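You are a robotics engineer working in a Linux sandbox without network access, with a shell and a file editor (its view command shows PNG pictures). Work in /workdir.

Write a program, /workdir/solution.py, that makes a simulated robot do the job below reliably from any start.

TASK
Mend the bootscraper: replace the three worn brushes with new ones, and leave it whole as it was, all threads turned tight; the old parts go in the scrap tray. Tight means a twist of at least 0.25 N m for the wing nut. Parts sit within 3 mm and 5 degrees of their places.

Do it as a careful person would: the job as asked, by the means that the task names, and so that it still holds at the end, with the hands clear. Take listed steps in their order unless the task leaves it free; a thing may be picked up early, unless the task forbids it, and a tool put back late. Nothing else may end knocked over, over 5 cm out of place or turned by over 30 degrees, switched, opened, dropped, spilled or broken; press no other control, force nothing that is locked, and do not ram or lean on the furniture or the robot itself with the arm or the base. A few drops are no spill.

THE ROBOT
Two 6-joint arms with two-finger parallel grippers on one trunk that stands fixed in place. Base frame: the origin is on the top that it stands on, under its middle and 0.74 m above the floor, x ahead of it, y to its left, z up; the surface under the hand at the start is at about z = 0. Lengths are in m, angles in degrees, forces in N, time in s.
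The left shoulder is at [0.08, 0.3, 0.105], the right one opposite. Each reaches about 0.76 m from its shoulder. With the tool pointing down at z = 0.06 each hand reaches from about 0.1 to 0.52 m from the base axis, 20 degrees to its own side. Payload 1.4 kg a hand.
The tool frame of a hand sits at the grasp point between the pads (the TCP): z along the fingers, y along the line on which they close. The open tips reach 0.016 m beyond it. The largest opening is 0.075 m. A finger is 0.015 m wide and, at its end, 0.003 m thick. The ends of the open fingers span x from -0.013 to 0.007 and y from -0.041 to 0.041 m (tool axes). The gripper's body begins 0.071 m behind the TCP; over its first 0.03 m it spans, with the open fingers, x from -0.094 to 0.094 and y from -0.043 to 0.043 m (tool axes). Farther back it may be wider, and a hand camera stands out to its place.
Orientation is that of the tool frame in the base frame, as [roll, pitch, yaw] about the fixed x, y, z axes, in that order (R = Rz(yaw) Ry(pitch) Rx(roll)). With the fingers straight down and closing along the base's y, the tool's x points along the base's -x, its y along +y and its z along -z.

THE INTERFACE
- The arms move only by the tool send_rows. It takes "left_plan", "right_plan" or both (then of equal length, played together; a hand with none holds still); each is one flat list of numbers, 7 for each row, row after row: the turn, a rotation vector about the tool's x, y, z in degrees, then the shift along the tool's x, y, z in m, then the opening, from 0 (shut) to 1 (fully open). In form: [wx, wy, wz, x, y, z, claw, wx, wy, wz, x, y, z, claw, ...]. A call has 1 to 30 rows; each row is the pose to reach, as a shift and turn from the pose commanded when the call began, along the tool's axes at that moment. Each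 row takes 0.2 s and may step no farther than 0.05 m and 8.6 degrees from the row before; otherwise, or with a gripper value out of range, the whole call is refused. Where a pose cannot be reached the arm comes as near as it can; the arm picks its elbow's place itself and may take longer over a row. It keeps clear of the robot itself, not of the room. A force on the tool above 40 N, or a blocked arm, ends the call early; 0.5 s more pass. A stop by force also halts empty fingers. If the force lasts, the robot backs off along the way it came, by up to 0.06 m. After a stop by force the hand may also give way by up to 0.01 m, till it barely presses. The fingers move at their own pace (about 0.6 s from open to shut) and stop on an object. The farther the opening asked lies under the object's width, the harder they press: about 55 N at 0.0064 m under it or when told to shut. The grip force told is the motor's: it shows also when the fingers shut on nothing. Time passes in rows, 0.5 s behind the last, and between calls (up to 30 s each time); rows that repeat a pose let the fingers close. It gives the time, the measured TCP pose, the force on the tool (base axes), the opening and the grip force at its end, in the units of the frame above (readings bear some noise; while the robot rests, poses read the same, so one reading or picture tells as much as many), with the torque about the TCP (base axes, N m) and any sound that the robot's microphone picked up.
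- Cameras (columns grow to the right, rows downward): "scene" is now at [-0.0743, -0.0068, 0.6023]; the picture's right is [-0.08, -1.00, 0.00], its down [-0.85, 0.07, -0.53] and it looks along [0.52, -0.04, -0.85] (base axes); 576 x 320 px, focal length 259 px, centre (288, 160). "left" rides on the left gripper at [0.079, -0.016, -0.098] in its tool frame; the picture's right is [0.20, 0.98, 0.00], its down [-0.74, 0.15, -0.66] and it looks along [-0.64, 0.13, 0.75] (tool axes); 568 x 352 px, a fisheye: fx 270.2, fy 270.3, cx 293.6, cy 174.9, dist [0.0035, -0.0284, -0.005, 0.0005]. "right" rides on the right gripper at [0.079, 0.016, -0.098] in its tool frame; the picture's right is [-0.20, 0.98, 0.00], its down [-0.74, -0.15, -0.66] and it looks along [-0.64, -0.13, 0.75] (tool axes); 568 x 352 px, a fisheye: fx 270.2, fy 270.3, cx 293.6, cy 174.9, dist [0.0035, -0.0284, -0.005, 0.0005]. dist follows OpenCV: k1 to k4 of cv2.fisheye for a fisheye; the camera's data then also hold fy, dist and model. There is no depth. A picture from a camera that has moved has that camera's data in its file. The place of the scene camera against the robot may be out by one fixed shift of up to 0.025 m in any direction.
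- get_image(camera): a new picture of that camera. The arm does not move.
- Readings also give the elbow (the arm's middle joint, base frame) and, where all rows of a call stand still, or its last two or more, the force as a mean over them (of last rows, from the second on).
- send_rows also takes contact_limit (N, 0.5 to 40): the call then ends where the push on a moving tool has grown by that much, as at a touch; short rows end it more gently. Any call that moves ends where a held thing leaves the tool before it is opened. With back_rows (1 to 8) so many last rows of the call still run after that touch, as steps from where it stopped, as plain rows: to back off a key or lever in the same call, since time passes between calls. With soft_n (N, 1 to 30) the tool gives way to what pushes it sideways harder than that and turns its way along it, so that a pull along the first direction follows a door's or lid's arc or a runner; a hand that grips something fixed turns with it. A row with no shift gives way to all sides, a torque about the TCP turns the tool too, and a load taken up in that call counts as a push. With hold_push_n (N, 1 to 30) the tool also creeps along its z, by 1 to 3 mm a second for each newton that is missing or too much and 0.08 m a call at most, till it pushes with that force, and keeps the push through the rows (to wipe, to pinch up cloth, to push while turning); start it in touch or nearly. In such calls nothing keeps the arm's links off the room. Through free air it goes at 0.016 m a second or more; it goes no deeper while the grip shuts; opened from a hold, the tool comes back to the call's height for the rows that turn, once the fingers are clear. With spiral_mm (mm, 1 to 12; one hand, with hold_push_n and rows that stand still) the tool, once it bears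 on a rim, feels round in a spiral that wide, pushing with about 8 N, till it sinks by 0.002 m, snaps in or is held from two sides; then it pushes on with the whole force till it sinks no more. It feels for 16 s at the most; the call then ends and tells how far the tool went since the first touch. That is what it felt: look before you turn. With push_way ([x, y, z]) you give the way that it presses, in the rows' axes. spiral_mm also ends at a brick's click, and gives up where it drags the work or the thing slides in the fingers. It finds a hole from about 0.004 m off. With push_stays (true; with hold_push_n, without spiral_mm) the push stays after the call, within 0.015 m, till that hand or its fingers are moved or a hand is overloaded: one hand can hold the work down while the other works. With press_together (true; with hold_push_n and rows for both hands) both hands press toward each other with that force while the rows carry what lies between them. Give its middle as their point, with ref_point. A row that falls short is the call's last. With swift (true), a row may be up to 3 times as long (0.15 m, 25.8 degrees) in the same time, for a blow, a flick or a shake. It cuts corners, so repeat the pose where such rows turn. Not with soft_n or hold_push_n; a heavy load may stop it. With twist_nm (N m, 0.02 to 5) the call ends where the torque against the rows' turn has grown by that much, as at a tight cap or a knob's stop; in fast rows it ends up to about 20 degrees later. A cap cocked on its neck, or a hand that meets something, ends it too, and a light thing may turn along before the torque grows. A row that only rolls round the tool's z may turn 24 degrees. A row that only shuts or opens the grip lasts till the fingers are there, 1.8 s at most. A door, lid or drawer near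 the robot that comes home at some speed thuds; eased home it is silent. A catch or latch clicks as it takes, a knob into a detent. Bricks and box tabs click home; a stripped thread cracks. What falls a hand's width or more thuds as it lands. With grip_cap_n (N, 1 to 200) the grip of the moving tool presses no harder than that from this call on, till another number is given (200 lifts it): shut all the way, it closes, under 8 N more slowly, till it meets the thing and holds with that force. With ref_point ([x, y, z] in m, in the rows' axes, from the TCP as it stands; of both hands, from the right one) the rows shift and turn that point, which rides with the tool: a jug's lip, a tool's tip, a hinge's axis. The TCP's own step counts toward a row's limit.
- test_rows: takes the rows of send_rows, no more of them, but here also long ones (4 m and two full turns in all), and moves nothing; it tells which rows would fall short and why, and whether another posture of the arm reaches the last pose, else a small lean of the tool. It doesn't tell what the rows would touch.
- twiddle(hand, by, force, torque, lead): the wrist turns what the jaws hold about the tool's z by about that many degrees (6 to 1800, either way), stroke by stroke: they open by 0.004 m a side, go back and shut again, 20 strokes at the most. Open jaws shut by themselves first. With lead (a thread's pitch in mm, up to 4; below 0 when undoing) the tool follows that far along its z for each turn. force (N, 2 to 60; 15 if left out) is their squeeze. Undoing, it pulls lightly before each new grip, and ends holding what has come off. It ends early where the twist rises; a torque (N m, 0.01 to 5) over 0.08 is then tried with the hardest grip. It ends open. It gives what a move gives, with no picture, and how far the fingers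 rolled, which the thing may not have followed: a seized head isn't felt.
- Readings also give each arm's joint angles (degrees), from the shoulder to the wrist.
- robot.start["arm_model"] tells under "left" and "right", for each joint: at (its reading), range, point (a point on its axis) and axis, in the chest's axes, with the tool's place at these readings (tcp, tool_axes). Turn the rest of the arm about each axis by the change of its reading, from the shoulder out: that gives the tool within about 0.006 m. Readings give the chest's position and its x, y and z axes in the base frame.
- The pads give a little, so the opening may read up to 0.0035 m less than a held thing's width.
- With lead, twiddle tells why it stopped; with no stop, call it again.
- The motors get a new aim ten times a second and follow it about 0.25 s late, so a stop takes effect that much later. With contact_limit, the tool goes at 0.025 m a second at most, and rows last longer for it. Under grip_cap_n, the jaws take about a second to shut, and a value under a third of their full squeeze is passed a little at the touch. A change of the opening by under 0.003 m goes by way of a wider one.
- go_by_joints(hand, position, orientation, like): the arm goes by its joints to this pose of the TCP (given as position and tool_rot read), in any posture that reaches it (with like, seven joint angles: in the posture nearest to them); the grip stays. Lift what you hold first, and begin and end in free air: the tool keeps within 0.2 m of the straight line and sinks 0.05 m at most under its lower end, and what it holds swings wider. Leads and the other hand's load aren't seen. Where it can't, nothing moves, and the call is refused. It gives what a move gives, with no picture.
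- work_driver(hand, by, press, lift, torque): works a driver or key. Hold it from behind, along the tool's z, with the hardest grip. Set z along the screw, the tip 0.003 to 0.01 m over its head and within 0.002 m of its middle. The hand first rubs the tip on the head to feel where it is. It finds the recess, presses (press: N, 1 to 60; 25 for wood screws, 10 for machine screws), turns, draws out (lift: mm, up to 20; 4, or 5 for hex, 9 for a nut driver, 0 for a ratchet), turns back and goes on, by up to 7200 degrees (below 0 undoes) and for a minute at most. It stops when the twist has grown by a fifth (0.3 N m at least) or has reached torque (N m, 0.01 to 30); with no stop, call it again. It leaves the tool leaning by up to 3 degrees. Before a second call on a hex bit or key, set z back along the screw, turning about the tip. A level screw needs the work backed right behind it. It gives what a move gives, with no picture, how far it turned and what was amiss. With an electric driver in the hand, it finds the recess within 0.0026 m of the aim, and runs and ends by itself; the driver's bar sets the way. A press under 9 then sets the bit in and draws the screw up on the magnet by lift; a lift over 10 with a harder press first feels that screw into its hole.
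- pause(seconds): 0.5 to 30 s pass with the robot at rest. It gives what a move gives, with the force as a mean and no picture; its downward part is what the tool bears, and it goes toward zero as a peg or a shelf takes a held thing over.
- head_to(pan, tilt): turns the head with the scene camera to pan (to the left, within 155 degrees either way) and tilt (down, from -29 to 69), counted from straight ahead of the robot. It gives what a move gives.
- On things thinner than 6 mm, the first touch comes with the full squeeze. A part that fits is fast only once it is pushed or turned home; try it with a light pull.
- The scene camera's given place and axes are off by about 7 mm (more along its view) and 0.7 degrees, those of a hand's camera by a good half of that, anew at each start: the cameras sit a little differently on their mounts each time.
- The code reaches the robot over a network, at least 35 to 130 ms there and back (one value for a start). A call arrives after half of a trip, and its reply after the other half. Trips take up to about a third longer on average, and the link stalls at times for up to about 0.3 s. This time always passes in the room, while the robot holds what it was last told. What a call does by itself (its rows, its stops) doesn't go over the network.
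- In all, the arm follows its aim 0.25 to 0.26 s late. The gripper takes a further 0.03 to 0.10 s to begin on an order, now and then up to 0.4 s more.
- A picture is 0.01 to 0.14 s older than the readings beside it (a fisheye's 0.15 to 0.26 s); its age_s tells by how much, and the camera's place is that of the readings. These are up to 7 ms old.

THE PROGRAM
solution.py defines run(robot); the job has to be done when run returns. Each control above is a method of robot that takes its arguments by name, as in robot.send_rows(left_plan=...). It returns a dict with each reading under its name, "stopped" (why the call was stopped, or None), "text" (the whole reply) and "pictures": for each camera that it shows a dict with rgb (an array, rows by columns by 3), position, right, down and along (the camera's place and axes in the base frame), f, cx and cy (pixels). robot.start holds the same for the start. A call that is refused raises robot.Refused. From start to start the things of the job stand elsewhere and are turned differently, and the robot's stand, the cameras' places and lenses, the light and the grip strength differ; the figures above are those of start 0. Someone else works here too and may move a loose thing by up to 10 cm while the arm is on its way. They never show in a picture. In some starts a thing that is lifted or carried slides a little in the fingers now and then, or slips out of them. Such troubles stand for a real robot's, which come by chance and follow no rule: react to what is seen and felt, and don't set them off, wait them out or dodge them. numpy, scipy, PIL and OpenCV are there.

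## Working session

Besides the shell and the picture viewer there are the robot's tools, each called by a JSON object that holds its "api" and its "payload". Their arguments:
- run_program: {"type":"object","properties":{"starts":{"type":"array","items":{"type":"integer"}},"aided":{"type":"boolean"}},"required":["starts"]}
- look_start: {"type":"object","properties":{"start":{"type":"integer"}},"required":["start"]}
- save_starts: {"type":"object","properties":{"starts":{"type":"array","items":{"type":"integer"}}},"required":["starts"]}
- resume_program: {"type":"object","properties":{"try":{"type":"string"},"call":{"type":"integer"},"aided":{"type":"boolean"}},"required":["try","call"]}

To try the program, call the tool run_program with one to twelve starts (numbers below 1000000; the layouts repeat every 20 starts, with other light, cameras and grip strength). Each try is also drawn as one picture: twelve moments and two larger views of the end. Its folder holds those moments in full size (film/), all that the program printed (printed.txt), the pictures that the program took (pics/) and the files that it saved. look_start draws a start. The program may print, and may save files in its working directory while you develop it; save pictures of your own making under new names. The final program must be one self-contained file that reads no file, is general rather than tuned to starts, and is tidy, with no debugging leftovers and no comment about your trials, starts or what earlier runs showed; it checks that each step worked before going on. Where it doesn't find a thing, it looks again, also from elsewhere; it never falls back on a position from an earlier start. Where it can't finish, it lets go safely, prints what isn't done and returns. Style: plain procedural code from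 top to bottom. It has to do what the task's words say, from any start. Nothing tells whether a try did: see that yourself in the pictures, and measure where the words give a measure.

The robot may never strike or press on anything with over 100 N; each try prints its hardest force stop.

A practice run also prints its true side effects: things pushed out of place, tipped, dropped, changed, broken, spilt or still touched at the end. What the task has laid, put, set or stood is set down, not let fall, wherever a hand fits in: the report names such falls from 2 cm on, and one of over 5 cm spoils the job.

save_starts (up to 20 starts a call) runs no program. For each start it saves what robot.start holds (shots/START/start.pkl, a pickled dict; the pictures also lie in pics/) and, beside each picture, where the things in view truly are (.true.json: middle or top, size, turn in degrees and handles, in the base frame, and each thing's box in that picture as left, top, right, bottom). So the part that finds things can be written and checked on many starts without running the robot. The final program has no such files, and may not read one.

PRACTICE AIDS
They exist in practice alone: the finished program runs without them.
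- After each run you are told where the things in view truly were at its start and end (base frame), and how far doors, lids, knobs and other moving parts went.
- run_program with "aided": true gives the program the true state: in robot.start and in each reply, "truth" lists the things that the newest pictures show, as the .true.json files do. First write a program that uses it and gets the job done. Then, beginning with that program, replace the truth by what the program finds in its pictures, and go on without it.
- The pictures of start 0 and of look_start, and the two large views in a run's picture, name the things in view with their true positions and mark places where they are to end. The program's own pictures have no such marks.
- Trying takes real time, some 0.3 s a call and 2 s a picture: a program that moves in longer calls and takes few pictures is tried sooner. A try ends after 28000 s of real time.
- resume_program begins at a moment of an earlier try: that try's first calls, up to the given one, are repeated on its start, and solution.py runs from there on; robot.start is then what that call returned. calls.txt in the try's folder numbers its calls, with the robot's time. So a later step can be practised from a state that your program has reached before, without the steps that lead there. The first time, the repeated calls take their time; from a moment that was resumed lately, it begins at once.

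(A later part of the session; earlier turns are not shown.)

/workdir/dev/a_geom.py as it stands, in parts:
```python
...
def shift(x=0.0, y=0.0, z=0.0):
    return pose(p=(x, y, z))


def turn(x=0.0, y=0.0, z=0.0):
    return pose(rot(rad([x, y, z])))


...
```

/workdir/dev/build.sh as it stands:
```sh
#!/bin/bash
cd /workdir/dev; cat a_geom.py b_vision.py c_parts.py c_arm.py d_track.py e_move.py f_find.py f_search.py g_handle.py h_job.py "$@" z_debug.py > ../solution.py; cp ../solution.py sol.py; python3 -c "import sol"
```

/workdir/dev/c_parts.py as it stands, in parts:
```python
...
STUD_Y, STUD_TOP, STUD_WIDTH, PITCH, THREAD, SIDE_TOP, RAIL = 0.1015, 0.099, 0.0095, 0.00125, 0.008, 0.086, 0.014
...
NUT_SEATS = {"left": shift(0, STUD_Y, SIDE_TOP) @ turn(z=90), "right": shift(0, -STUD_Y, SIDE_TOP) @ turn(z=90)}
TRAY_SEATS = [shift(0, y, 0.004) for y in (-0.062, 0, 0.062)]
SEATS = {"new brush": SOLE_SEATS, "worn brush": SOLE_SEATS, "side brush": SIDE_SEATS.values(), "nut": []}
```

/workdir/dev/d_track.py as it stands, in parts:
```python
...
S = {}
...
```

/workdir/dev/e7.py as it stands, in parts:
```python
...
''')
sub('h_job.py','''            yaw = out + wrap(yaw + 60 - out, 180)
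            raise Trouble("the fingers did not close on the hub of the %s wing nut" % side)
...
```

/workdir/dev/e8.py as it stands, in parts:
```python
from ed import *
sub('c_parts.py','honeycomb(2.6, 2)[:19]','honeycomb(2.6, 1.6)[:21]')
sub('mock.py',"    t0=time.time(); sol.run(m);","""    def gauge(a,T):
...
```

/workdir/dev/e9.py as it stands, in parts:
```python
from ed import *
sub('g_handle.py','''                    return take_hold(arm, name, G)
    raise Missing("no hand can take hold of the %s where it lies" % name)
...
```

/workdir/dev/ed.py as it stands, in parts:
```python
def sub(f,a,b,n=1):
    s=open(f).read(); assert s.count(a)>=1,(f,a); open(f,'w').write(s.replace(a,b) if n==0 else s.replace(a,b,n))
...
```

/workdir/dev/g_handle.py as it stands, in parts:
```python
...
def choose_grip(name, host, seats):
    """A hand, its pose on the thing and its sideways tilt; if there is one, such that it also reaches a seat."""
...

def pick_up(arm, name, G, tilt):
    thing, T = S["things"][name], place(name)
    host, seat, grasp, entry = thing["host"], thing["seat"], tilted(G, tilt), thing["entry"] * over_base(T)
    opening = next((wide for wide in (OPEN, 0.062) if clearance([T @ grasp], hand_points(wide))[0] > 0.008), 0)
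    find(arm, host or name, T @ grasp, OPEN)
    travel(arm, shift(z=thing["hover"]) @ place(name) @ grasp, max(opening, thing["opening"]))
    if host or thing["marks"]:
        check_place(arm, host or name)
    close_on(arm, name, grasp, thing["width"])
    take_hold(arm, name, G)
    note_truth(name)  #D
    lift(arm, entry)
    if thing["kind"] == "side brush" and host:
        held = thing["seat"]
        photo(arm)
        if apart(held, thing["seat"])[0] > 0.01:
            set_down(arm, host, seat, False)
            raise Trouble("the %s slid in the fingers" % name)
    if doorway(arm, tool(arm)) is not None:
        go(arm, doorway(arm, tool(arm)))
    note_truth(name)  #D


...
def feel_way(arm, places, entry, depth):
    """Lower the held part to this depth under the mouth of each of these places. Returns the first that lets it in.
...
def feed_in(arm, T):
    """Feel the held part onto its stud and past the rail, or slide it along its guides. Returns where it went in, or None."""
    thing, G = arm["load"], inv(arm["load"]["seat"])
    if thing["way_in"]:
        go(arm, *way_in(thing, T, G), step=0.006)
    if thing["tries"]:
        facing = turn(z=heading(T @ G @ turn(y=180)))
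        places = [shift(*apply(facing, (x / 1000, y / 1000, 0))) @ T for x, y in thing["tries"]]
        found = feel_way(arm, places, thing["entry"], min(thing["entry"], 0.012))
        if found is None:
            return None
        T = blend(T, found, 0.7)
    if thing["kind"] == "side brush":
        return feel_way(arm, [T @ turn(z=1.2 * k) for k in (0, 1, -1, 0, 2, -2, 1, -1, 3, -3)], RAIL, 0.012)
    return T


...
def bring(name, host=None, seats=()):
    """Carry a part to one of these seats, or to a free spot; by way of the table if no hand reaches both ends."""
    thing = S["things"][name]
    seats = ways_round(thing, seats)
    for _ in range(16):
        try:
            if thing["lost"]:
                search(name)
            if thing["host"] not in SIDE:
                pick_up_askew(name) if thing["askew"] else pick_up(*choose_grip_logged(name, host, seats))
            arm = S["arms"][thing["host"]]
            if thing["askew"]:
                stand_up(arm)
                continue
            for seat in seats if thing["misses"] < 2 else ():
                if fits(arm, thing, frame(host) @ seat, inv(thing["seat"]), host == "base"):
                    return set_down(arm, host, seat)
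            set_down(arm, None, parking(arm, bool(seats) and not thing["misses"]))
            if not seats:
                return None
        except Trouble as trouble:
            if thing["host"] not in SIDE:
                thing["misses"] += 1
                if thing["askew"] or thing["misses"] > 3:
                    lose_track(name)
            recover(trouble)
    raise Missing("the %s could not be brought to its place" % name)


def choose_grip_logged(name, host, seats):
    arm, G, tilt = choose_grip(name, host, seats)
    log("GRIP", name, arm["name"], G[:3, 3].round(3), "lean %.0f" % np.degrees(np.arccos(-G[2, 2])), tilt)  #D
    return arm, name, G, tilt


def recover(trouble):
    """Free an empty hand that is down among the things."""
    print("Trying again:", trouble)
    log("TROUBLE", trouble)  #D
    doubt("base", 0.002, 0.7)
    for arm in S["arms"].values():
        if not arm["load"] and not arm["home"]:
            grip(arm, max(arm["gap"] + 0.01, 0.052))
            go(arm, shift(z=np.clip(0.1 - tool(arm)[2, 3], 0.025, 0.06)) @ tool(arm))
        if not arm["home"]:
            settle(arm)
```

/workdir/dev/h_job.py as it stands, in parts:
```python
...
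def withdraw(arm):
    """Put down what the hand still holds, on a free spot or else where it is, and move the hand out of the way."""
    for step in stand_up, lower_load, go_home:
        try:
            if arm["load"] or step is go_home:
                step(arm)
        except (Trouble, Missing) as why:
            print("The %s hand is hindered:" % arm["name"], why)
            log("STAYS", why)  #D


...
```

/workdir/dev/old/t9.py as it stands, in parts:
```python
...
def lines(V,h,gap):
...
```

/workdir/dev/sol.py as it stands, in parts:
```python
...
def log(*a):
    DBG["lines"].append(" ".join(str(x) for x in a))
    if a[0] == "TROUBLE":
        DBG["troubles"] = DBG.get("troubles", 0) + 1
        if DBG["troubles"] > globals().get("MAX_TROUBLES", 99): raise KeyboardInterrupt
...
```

```bash
cd /workdir/dev; cat > e10.py <<'E'
from ed import *
sub('g_handle.py','''        return feel_way(arm, [T @ turn(z=1.2 * k) for k in (0, 1, -1, 0, 2, -2, 1, -1, 3, -3)], RAIL, 0.012)
''','''        return feel_way(arm, [T @ shift(y=-mm / 1000) @ turn(z=yaw) for mm, yaw in PAST_RAIL], RAIL, 0.012)
''')
sub('c_parts.py','''TRAY_SEATS = ''','''PAST_RAIL = [(1.5, 0), (2, 1.2), (2, -1.2), (3.5, 0), (2, 2.4), (2, -2.4), (4, 1.2), (4, -1.2), (0, 0), (2, 3.6), (2, -3.6)]
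TRAY_SEATS = ''')
sub('h_job.py','''    except (Trouble, Missing) as why:
        print("Stopped,''','''    except (Trouble, Missing, robot.Refused) as why:
        print("Stopped,''')
sub('h_job.py','''        except (Trouble, Missing) as why:
            print("The %s hand is hindered''','''        except (Trouble, Missing, S["robot"].Refused) as why:
            print("The %s hand is hindered''')
E
python3 e10.py; cat > final.py <<'E'
"""Build the final file: the sources without their debug lines."""
import re
s=''.join(open(f).read() for f in 'a_geom.py b_vision.py c_parts.py c_arm.py d_track.py e_move.py f_find.py f_search.py g_handle.py h_job.py'.split())
s=''.join(l for l in s.splitlines(True) if not l.rstrip().endswith('#D'))
i=s.index('def choose_grip_logged'); j=s.index('def recover(')
s=s[:i]+s[j:]
s=s.replace('pick_up(*choose_grip_logged(name, host, seats))','pick_up(name, *choose_grip(name, host, seats))').replace('def pick_up(arm, name, G, tilt)','def pick_up(name, arm, G, tilt)')
s=re.sub(r'\n{4,}','\n\n\n',s).rstrip()+'\n'
assert 'log(' not in s.replace('np.log(','') and 'note_' not in s
open('/workdir/dev/fin.py','w').write(s)
E
python3 final.py; wc fin.py; python3 -m pyflakes fin.py 2>&1 | head; awk 'length>125{print FILENAME": "FNR": "length}' fin.py; cat a_geom.py b_vision.py
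```

```text
  2218  14221 106722 fin.py
python3.13: No module named pyflakes
fin.py: 418: 135
fin.py: 426: 128
fin.py: 437: 127
fin.py: 854: 130
fin.py: 1111: 128
fin.py: 1394: 127
fin.py: 1476: 138
fin.py: 1743: 130
fin.py: 1751: 127
fin.py: 1789: 137
fin.py: 1797: 126
import cv2
import numpy as np
from scipy.spatial import ConvexHull
from scipy.spatial.transform import Rotation
from scipy.special import expit

inv = np.linalg.inv
norm = np.linalg.norm
rad = np.radians


class Trouble(Exception):
    """A step went wrong and may be tried again."""


class Missing(Exception):
    """The job cannot go on."""


# ---------------------------------------------------------------- geometry

def rot(vector):
    return cv2.Rodrigues(np.asarray(vector, float))[0]


def rotvec(R):
    return Rotation.from_matrix(R).as_rotvec()


def pose(R=np.eye(3), p=(0, 0, 0)):
    T = np.eye(4)
    T[:3, :3], T[:3, 3] = R, p
    return T


def shift(x=0.0, y=0.0, z=0.0):
    return pose(p=(x, y, z))


def turn(x=0.0, y=0.0, z=0.0):
    return pose(rot(rad([x, y, z])))


def pose_from(position, angles):
    return shift(*position) @ turn(z=angles[2]) @ turn(y=angles[1]) @ turn(x=angles[0])


def apply(T, points):
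    return np.asarray(points, float) @ T[:3, :3].T + T[:3, 3]


def nudge(six):
    return pose(rot(six[3:]), six[:3])


def unnudge(T):
    return np.r_[T[:3, 3], rotvec(T[:3, :3])]


def cross_matrix(v):
    return np.array([[0, -v[2], v[1]], [v[2], 0, -v[0]], [-v[1], v[0], 0]])


def wrap(degrees, period=360):
    return (degrees + period / 2) % period - period / 2


def heading(T):
    return np.degrees(np.arctan2(T[1, 0], T[0, 0]))


def flat(T):
    """The upright pose on the table under T."""
    return shift(*T[:2, 3]) @ turn(z=heading(T))


def tilt_of(T):
    return np.degrees(np.arccos(np.clip(T[2, 2], -1, 1)))


def down(x=0.0, y=0.0, z=0.0, yaw=0.0, lean=0.0):
    """Tool pose with the fingers down; they lean towards yaw, away from the camera."""
    return shift(x, y, z) @ turn(z=yaw) @ turn(y=180 - lean)


def blend(A, B, t):
    return pose(A[:3, :3] @ rot(t * rotvec(A[:3, :3].T @ B[:3, :3])), A[:3, 3] + t * (B[:3, 3] - A[:3, 3]))


def apart(A, B):
    """Distance in m and angle in degrees between two poses."""
    return norm(A[:3, 3] - B[:3, 3]), np.degrees(norm(rotvec(A[:3, :3].T @ B[:3, :3])))


# ---------------------------------------------------------------- pictures

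TABLE, GREY, WOOD, BLUE, GREEN, TUFTS, RED, DARK, BROWN, WORN, STEEL, UNKNOWN = range(12)


def pixels(pic, X):
    """Points in the camera's frame to pixels."""
    r = np.hypot(X[:, 0], X[:, 1]) + 1e-12
    if "dist" in pic:
        th = np.arctan2(r, X[:, 2])
        s = th * np.polyval([*pic["dist"][::-1], 1], th * th) / r
    else:
        s = 1 / np.maximum(X[:, 2], 1e-3)
    return np.c_[pic["cx"] + pic["f"] * s * X[:, 0], pic["cy"] + pic.get("fy", pic["f"]) * s * X[:, 1]]


def rays(pic, uv):
    """Pixels to unit directions in the camera's frame."""
    x = (uv[:, 0] - pic["cx"]) / pic["f"]
    y = (uv[:, 1] - pic["cy"]) / pic.get("fy", pic["f"])
    r = np.hypot(x, y) + 1e-12
    th = np.arctan(r)
    if "dist" in pic:
        for _ in range(7):
            th = r / np.polyval([*pic["dist"][::-1], 1], th * th)
    return np.c_[np.sin(th) * x / r, np.sin(th) * y / r, np.cos(th)]


def classify(pic):
    """Add soft colour maps to a picture, balanced so that the table is grey."""
    img = cv2.GaussianBlur(pic["rgb"].astype(np.float32), (0, 0), 0.7)
    logs = np.log(img + 6)
    a, b, light = logs[..., 0] - logs[..., 1], logs[..., 2] - logs[..., 1], img.mean(2)
    bright = light > np.percentile(light, 65)
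    grey = bright & (np.abs(a + 0.1) < 0.2) & (np.abs(b + 0.04) < 0.12)
    grey = grey if grey.sum() > 500 else bright
    counts, a_bins, b_bins = np.histogram2d(a[grey], b[grey], bins=(70, 60), range=((-0.35, 0.35), (-0.3, 0.3)))
    i, j = np.unravel_index(cv2.GaussianBlur(counts, (0, 0), 2).argmax(), counts.shape)
    a, b, light = a - a_bins[i] - 0.005, b - b_bins[j] - 0.005, light / np.median(light[grey])
    tan, off_tan = 0.45 * a - 0.89 * b, 0.89 * a + 0.45 * b
    maps = {WOOD: expit((tan - 0.17) / 0.035) * expit((0.3 - off_tan) / 0.05) * expit((off_tan + 0.22) / 0.05),
            BLUE: expit((b - 0.27) / 0.05) * expit(-(a + 0.03) / 0.05),
            GREEN: expit((-a - 0.4) / 0.07) * expit((-b - 0.1) / 0.07),
            RED: expit((a - 0.5) / 0.07) * expit((b + 0.25) / 0.05)}
    plain = np.prod([1 - m for m in maps.values()], 0)
    maps[DARK] = plain * expit((0.58 - light) / 0.06)
    maps[TABLE] = plain - maps[DARK]
    maps[GREY] = expit((0.085 - np.hypot(a, b)) / 0.01)
    maps[BROWN] = expit((tan - 0.075) / 0.018) * (1 - maps[RED]) * (1 - maps[GREEN])
    maps[WORN] = np.maximum(maps[BROWN], plain * expit((0.45 - light) / 0.05))
    a, b = (cv2.GaussianBlur(v, (0, 0), 0.8) for v in (a, b))
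    unusual = np.hypot(*(v - cv2.medianBlur(np.uint8(np.clip(250 * v + 128, 0, 255)), 61) / 250 + 0.51 for v in (a, b)))
    maps[STEEL] = (expit((unusual - 0.03) / 0.006) * expit((0.15 - np.hypot(a, b - 0.08)) / 0.015)
                   * expit((b - 0.5 * a + 0.02) / 0.015) * expit((light - 0.3) / 0.03))
    maps[TUFTS] = np.log(maps[GREEN] * img[..., 1] + 20)
    pic.update(img=img, hidden=np.zeros(light.shape, bool), maps={k: m.astype(np.float32) for k, m in maps.items()})
    return pic


def sample(image, uv):
    uv = uv.astype(np.float32)
    return cv2.remap(image, uv[..., 0], uv[..., 1], cv2.INTER_LINEAR, borderMode=cv2.BORDER_REPLICATE)


def sample_maps(pic, colours, uv, blur=0):
    values = np.zeros(uv.shape[:2], np.float32)
    for colour in np.unique(colours):
        image = cv2.GaussianBlur(pic["maps"][colour], (0, 0), blur) if blur else pic["maps"][colour]
        values[colours == colour] = sample(image, uv[colours == colour])
    return values


def in_view(pic, X):
    """Which points (camera frame) lie in the picture and not behind the fingers."""
    uv = pixels(pic, X)
    height, width = pic["hidden"].shape
    ok = (uv[:, 0] > 4) & (uv[:, 0] < width - 5) & (uv[:, 1] > 4) & (uv[:, 1] < height - 5) & (X[:, 2] > 0.005)
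    ok[ok] = ~pic["hidden"][uv[ok, 1].astype(int), uv[ok, 0].astype(int)]
    return ok


# ---------------------------------------------------------------- fitting shapes to pictures

def box(x, y, z, colour, radius=0.0):
    """A coloured box. Its edges are matched to pictures if their radius is given."""
    return np.array([min(x), min(y), min(z)]), np.array([max(x), max(y), max(z)]), colour, radius


def moved(T, boxes):
    """Upright boxes around these, once shifted and turned."""
    return [box(*apply(T, cloud([b], 9)).T, b[2], b[3]) for b in boxes]


def cloud(boxes, spacing=0.014):
    """Points all through these boxes."""
    grids = [np.meshgrid(*(np.linspace(a, b, int((b - a) / spacing) + 2) for a, b in zip(*box[:2]))) for box in boxes]
    return np.concatenate([np.stack(grid, -1).reshape(-1, 3) for grid in grids])


def cast(scene, directions):
    """Distance and colour of the first box that each ray from the camera meets."""
    depth, colour = np.full(len(directions), 9.0), np.full(len(directions), TABLE)
    for T, boxes in scene:
        back = inv(T)
        d = back[:3, :3] @ directions.T
        d[np.abs(d) < 1e-9] = 1e-9
        for low, high, kind, _ in boxes:
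            a, b = (low - back[:3, 3])[:, None] / d, (high - back[:3, 3])[:, None] / d
            near, far = np.minimum(a, b).max(0), np.maximum(a, b).min(0)
            hit = (near < far) & (near > 0) & (near < depth)
            depth[hit], colour[hit] = near[hit], kind
    return depth, colour


def edge_normals(pic, T, points, directions):
    along = pixels(pic, apply(T, points + 1e-4 * directions)) - pixels(pic, apply(T, points))
    return along[:, ::-1] * [1, -1] / (norm(along, axis=1)[:, None] + 1e-12)


def in_sight(pic, scene, X):
    distance = norm(X, axis=1)
    return in_view(pic, X) & (cast(scene, X / distance[:, None])[0] > distance - 0.0005)


def outline(pic, T, boxes, others):
    """Visible points on box edges where the colour changes: points, outward normals, inner colour."""
    edges = []
    for low, high, colour, radius in boxes:
        for axis in range(3) if radius else ():
            for first, second in (-1, -1), (-1, 1), (1, -1), (1, 1):
                corner, along = np.roll([0, first, second], axis), np.eye(3)[axis]
                steps = ticks((high - low)[axis] / 2 - 0.0015, 0.003)[:, None]
                points = (low + high + corner * (high - low)) / 2 + steps * along
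                edges.append(np.c_[points, np.tile([*along, *corner, radius, colour], (len(steps), 1))])
    edges, scene = np.concatenate(edges), [(T, boxes), *others]
    edges = edges[in_sight(pic, scene, apply(T, edges[:, :3]))]
    points, along, corners, radii, colours = np.split(edges, [3, 6, 9, 10], 1)
    uv, normals, colours = pixels(pic, apply(T, points)), edge_normals(pic, T, points, along), colours[:, 0].astype(int)
    a, far_a, b, far_b = (cast(scene, rays(pic, uv + k * normals))[1] for k in (-0.4, -3, 0.4, 3))
    flip = b == colours
    normals[flip] *= -1
    ok = (a != b) & (a == far_a) & (b == far_b) & ((a == colours) | flip) & (np.where(flip, a, b) != UNKNOWN)
    out = np.cross(along, points - inv(T)[:3, 3])
    out *= (np.sign((out * corners).sum(1)) / norm(out, axis=1))[:, None]
    return (points + radii * (out - corners))[ok], normals[ok], colours[ok]


TUFT = np.array([0.008, 0.0085, 0])
GAPS = np.array([TUFT * (i, j, 0) + (0, 0, 0.038) for i in range(-8, 9) for j in (-1, 0, 1)])
CELL = np.array([(a, b, 0) for a in np.arange(-2.5, 3) / 6 for b in np.arange(-2.5, 3) / 6])


def find_gaps(pic, T, scene):
    """Where the dark gaps between a new brush's tufts lie: points, weighted normals, places found, which are clear."""
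    X = apply(T, (GAPS[:, None] + CELL * TUFT).reshape(-1, 3))
    seen = in_sight(pic, scene, X).reshape(len(GAPS), -1).all(1)
    light = sample(pic["maps"][TUFTS], pixels(pic, X).reshape(len(GAPS), -1, 2))
    uv, found = pixels(pic, apply(T, GAPS)), []
    for axis in 0, 1:
        step, normals = TUFT * np.eye(3)[axis], edge_normals(pic, T, GAPS, np.eye(3)[1 - axis])
        wave = -light @ np.exp(2j * np.pi * CELL[:, axis]) / len(CELL)
        size = np.abs(((pixels(pic, apply(T, GAPS + step)) - uv) * normals).sum(1))
        places = pixels(pic, apply(T, GAPS + step * np.angle(wave)[:, None] / (2 * np.pi)))
        found.append([v[seen & (size > 7)] for v in (GAPS, normals * np.minimum(14 / size, 1)[:, None], places,
                                                     np.abs(wave) > 0.02)])
    return [np.concatenate(v) for v in zip(*found)]


def find_edges(pic, uv, normals, colours, reach):
    """Where each colour really ends along its normal, and whether such an end was found."""
    steps, rows = np.arange(-reach - 6, reach + 7), np.arange(len(uv))
    line = uv[:, None] + steps[None, :, None] * normals[:, None]
    share = sample_maps(pic, colours, line)
    fall = sum(share[:, 6 - k:-6 - k] - share[:, 6 + k:-6 + k] for k in (1, 2, 3)) / 3
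    best = (fall * (1 - 0.3 * (steps[6:-6] / reach) ** 2)).argmax(1)
    profile = sample(pic["img"], line)[rows[:, None], best[:, None] + np.arange(13)]
    profile = np.einsum("ntk,nk->nt", profile, profile[:, 2:4].mean(1) - profile[:, 9:11].mean(1))
    slope = profile[:, :-2] - profile[:, 2:]
    peak = 3 + slope[:, 3:8].argmax(1)
    before, at, after = slope[rows, peak - 1], slope[rows, peak], slope[rows, peak + 1]
    fine = np.clip(0.5 * (before - after) / np.minimum(before - 2 * at + after, -1e-3), -1, 1)
    found = uv + (best - reach + peak - 5 + fine)[:, None] * normals
    return found, (fall[rows, best] > 0.4) & (sample(pic["hidden"].astype(np.uint8), found[None])[0] == 0)


def slide_outline(pic, uv, normals, colours, reach):
    """Shift and turn an outline in the picture to where it matches best."""
    steps = np.arange(-reach, reach + 1, 3.0)
    shifts = np.array([(a, b) for a in steps for b in steps])
    middle, few, best = uv.mean(0), slice(None, None, len(uv) // 200 + 1), (-9, uv)
    for angle in rad(np.arange(-6, 7, 2)):
        turned = (uv - middle) @ rot([0, 0, angle])[:2, :2] + middle
        inner, outer = (sample_maps(pic, colours[few], (turned + k * normals)[few, None] + shifts, 2) for k in (-4, 4))
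        score = (inner - outer).mean(0) * (1 - 0.15 * (shifts ** 2).sum(1) / reach ** 2)
        if score.max() > best[0]:
            best = score.max(), turned + shifts[score.argmax()]
    return best[1]


def align(pic, T, points, normals, found, prior, prior_info, scale):
    """Robust least squares: bring model points onto the found edges. Returns the pose and its information."""
    for _ in range(5):
        uv = pixels(pic, apply(T, points))
        miss = ((found - uv) * normals).sum(1)
        J = np.stack([((pixels(pic, apply(T @ nudge(1e-5 * e), points)) - uv) * normals).sum(1) / 1e-5
                      for e in np.eye(6)], 1)
        weight = 1 / ((1 + (miss / scale) ** 2) * max(scale, 1.8)) ** 2
        info = J.T @ (J * weight[:, None]) + prior_info
        T = T @ nudge(np.linalg.solve(info, J.T @ (weight * miss) + prior_info @ unnudge(inv(T) @ prior)))
    return T, info


def fit(pic, prior, covariance, shape, gaps=None, start=None):
    """Fit a pose in the camera's frame to shape(T), the outline, and to gaps(T). Returns pose, covariance, share matched."""
    T, prior_info, rounds = prior if start is None else start, inv(covariance), [(4, 1.5), (3, 1), (3, 1), (3, 1)]
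    points, normals, colours = shape(T)
    if len(points) >= 20 and (start is None or not gaps):
        uv, rounds = pixels(pic, apply(T, points)), [(10, 6), (7, 3)] + rounds
        spread = sum((pixels(pic, apply(T @ nudge(e), points)) - uv) ** 2 for e in np.linalg.cholesky(covariance).T)
        spread = np.sqrt(np.median(spread.sum(1)))
        if spread > 4 and start is None:
            found = slide_outline(pic, uv, normals, colours, min(3 * int(spread), 45))
            T, _ = align(pic, T, np.r_[points, points], np.repeat(np.eye(2), len(points), 0), np.r_[found, found],
                         prior, prior_info, 20)
    for reach, scale in rounds:
        points, normals, colours = shape(T)
        matches = [gaps(T)] if gaps and reach < 5 else []
        if len(points):
            matches.append((points, normals, *find_edges(pic, pixels(pic, apply(T, points)), normals, colours, reach)))
        if sum(len(match[0]) for match in matches) < 20:
            if reach > 4:
                continue
            return prior, covariance, 0.0
        points, normals, found, ok = map(np.concatenate, zip(*matches))
        T, info = align(pic, T, points[ok], normals[ok], found[ok], prior, prior_info, scale)
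    miss = ((found - pixels(pic, apply(T, points))) * normals).sum(1)
    good = ok & (np.abs(miss) < 1.5)
    note_fit(pic, T, points, good)  #D
    return T, inv(info), good.mean()


# ---------------------------------------------------------------- searching pictures from above

def overhead(pic, image, xs, ys, z, unseen=0.0):
    """A picture's map laid onto the level plane at height z."""
    x, y = np.meshgrid(xs, ys)
    X = apply(inv(pic["camera"]), np.c_[x.ravel(), y.ravel(), np.full(x.size, z)])
    values = sample(image, pixels(pic, X).reshape(*x.shape, 2))
    return np.where(in_view(pic, X).reshape(x.shape), values, np.float32(unseen))


def ticks(reach, cell):
    return cell * np.arange(-int(reach / cell), int(reach / cell) + 1)


def sweep(image, kernel):
    return cv2.filter2D(image, -1, kernel.astype(np.float32), borderType=cv2.BORDER_CONSTANT)


def spot(pics, marks, period, centre, radius, z, least):
    """Where things with these coloured boxes stand at height z: (score, pose), best first."""
    cell, band = 0.003 + radius / 400, 0.012
    size = max(norm(np.maximum(-low, high)[:2]) for low, high, _, _ in marks) + band
    xs, ys = centre[0] + ticks(radius + size, cell), centre[1] + ticks(radius + size, cell)
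    maps = []
    for low, high, colour, _ in marks:
        colour = np.max([np.minimum(*(overhead(pic, pic["maps"][colour], xs, ys, z + end[2]) for end in (low, high)))
                         for pic in pics], 0)
        bare = np.min([overhead(pic, pic["maps"][TABLE], xs, ys, z + high[2], 9) for pic in pics], 0)
        maps.append((colour, colour + np.where(bare < 2, -0.5 * bare, 0.2).astype(np.float32)))
    x, y = np.meshgrid(ticks(size, cell), ticks(size, cell))
    best, yaws = np.zeros((len(ys), len(xs))), np.zeros((len(ys), len(xs)))
    for yaw in range(-period // 2, period // 2, 4):
        local, score, total = apply(turn(z=-yaw), np.stack([x, y, 0 * x], -1))[..., :2], 0, 0
        for (low, high, _, _), (around, inside) in zip(marks, maps):
            outside = np.maximum(low[:2] - local, local - high[:2]).max(-1)
            kernel = np.clip(-outside / cell, -1, 1) * (np.abs(outside) < band)
            score = score + sweep(inside, kernel.clip(0, 1)) + sweep(around, kernel.clip(-1, 0))
            total += kernel.clip(0, 1).sum()
        yaws[score / total > best] = yaw
        best = np.maximum(best, score / total)
    x, y = np.meshgrid(xs, ys)
    best[np.hypot(x - centre[0], y - centre[1]) > radius] = 0
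    found = []
    while best.max() > least:
        i = np.unravel_index(best.argmax(), best.shape)
        found.append((best[i], shift(x[i], y[i], z) @ turn(z=yaws[i])))
        local = apply(inv(found[-1][1]), np.stack([x, y, 0 * x], -1))
        best[(np.abs(local[..., 0]) < size + 0.03) & (np.abs(local[..., 1]) < 0.035)] = 0
    return found


HUB_TOP = 0.012


def spot_nut(pic, centre, radius, z, least):
    """Where upright wing nuts stand, best first: a dark bore in a bright ring, and two wing tips that mirror the sky."""
    cell = 0.0005
    xs, ys = centre[0] + ticks(radius + 0.02, cell), centre[1] + ticks(radius + 0.02, cell)
    logs = np.log(pic["img"] + 6)
    light = overhead(pic, logs[..., 2], xs, ys, z + HUB_TOP)
    x, y = np.meshgrid(ticks(0.008, cell), ticks(0.008, cell))
    r, angle = np.hypot(x, y), np.degrees(np.arctan2(y, x))
    areas = [r < 0.004] + [(np.abs(r - 0.006) < 0.001) & (np.abs(wrap(angle - a)) < 30) for a in range(0, 360, 45)]
    bore, *ring = (sweep(light, area / area.sum()) for area in areas)
    score = ((np.min(ring, 0) + np.mean(ring, 0)) / 2 - bore) * (sweep(1.0 * (light == 0), r < 0.008) < 0.5)
    x, y = np.meshgrid(xs, ys)
    score[np.hypot(x - centre[0], y - centre[1]) > radius] = 0
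    tint, found = cv2.GaussianBlur(logs[..., 2] - logs[..., 1], (0, 0), 2), []
    while score.max() > least and len(found) < 4:
        i = np.unravel_index(score.argmax(), score.shape)
        poses = [shift(x[i], y[i], z) @ turn(z=yaw) for yaw in range(-90, 90, 4)]
        tips = [apply(inv(pic["camera"]) @ T, [(0.0155, 0, 0.021), (-0.0155, 0, 0.021)]) for T in poses]
        found.append((score[i], poses[sample(tint, np.array([pixels(pic, X) for X in tips])).sum(1).argmax()]))
        score[np.hypot(x - x[i], y - y[i]) < 0.02] = 0
    return found
```

```bash
cd /workdir/dev; python3 - <<'E'
import ast,collections,builtins
src=open('fin.py').read(); t=ast.parse(src)
used=collections.Counter(n.id for n in ast.walk(t) if isinstance(n,ast.Name) and isinstance(n.ctx,ast.Load))
top=[n.name for n in t.body if isinstance(n,(ast.FunctionDef,ast.ClassDef))]
print('dups',[k for k,v in collections.Counter(top).items() if v>1])
names=top+[m.id for n in t.body if isinstance(n,ast.Assign) for g in n.targets for m in ast.walk(g) if isinstance(m,ast.Name) and isinstance(m.ctx,ast.Store)]
print('unused',[n for n in names if not used[n]])
for f in [n for n in t.body if isinstance(n,ast.FunctionDef)]:
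    st={n.id for n in ast.walk(f) if isinstance(n,ast.Name) and isinstance(n.ctx,ast.Store)}|{a.arg for n in ast.walk(f) if isinstance(n,ast.arguments) for a in n.args+[x for x in (n.vararg,n.kwarg) if x]}|{n.name for n in ast.walk(f) if isinstance(n,(ast.FunctionDef,ast.ExceptHandler)) and n is not f}
    ld={n.id for n in ast.walk(f) if isinstance(n,ast.Name) and isinstance(n.ctx,ast.Load)}
    un=st-ld-{'_',None}; sh=st&set(top); missing=ld-st-set(names)-set(dir(builtins))-{'np','cv2','ConvexHull','Rotation','expit','brush'}
    if un or sh or missing: print(f.name,'unused',un,'shadows',sh,'undefined',missing)
E
awk 'length>122{print FNR": "$0}' fin.py; grep -n -i -E "start [0-9]|trial|earlier run|debug|TODO" fin.py
```

```text
dups []
unused ['run']
cloud unused set() shadows {'box'} undefined set()
find_edges unused set() shadows {'reach', 'line'} undefined set()
slide_outline unused set() shadows {'reach'} undefined set()
fit unused set() shadows {'spread', 'reach'} undefined set()
ticks unused set() shadows {'reach'} undefined set()
measure unused {'after'} shadows {'fits'} undefined set()
strain unused set() shadows {'lift'} undefined set()
go unused set() shadows set() undefined {'step'}
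true_roll unused set() shadows {'roll'} undefined set()
search unused set() shadows {'roll'} undefined set()
way_in unused set() shadows {'roll'} undefined set()
free_spots unused set() shadows {'spots'} undefined set()
wing_grip unused set() shadows {'roll'} undefined set()
other_grips unused set() shadows {'roll'} undefined set()
pick_up_askew unused set() shadows {'grip'} undefined set()
stand_up unused set() shadows {'spots', 'roll'} undefined set()
308:     """Fit a pose in the camera's frame to shape(T), the outline, and to gaps(T). Returns pose, covariance, share matched."""
418: # boxes: its shape; sharp: whether its outline always shows; marks: what to search for; period: the turn after which it looks the same;
426: BASE = dict(kind="base", sharp=True, period=180, least=0.2, marks=[box((-0.105, 0.105), (-0.135, 0.135), (0.007, 0.007), BLUE)],
437: NEW_BRUSH = dict(SOLE_GRIP, kind="new brush", sharp=True, marks=[box((-0.072, 0.072), (-0.017, 0.017), (0.022, 0.036), GREEN)],
446: SIDE_BRUSH = dict(kind="side brush", sharp=True, period=360, entry=STUD_TOP - 0.022, width=0.056, opening=0.075, weight=2.5,
454: NUT = dict(kind="nut", sharp=False, period=180, entry=STUD_TOP - SIDE_TOP - THREAD, width=0.0165, opening=0.075, weight=0.2,
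460: NUT["solids"] = [(np.array([(side * x, y, z) for x, z in WING for y in (-0.0018, 0.0018)]), STEEL) for side in (-1, 1)] + [
461:     (np.array([(0.0083 * np.cos(a), 0.0083 * np.sin(a), z) for a in rad(range(0, 360, 30)) for z in (0, HUB_TOP)]), STEEL)]
468: PAST_RAIL = [(1.5, 0), (2, 1.2), (2, -1.2), (3.5, 0), (2, 2.4), (2, -2.4), (4, 1.2), (4, -1.2), (0, 0), (2, 3.6), (2, -3.6)]
574: FINGER_EDGES = [([(-4.0, 0, 15.9), (-14.1, 0, 5.5), (-40.7, 0, -31.6)], [(7, 1.5, 18.8), (7, 7.1, -11.9), (7, 21.8, -47.3)]),
575:                 ([(-4.1, 0, 17.1), (-15.4, 0, 7.1), (-36.6, 0, -34.1)], [(7, 1.0, 21.1), (7, 7.1, -12.4), (7, 23.0, -50.3)])]
624:     """Enter a thing. Its host is the thing that it sits on, or the hand that holds it, or None; seat is its pose there."""
854:             thing.update(askew=thing["askew"] or thing["kind"] != "worn brush", seat=thing["seat"] @ shift(z=-thing["width"] / 3))
1019:     """For each pose, the room between the table's end and the wrist's housing, which stands out away from the shoulder."""
1111:     faults = need - z, 0.17 - far, (wrist - 102) / 500, stretch / 4, crowding, intrusion(poses, points), -wrist_room(arm, poses)
1261:     costs = [apart(T, goal)[0] / 150 + apart(T, goal)[1] / 80000 + bool(arm["load"]) * (T - goal)[2, 3] / 40 for T in poses]
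1394:         outside = np.all([(np.c_[points + 1e-4 * normals, np.ones(len(points))] @ h.equations.T).max(1) > 0 for h in hulls], 0)
1476:         steps = random.normal(0, scale, (kept, 30, 6)) * [0.2 * length, half / 2, half / 2, 0.5, 0.5 * half / length, 0.5 * half / length]
1743:     """Where to put the held thing for now. Room is kept round fallen parts, for handing brushes over and for the side brushes."""
1751:                 reserved += [(T, SIDE_BRUSH["boxes"]) for T in free_spots(SIDE_BRUSH, [nearer_arm(place(name))], reserved)[:1]]
1789:         if height < min(rim, entry + 0.005) - max(0.65 * depth, depth - 0.008) and (arm["load"]["kind"] != "nut" or is_borne(arm, goal)):
1797:     """Feel the held part onto its stud and past the rail, or slide it along its guides. Returns where it went in, or None."""
```

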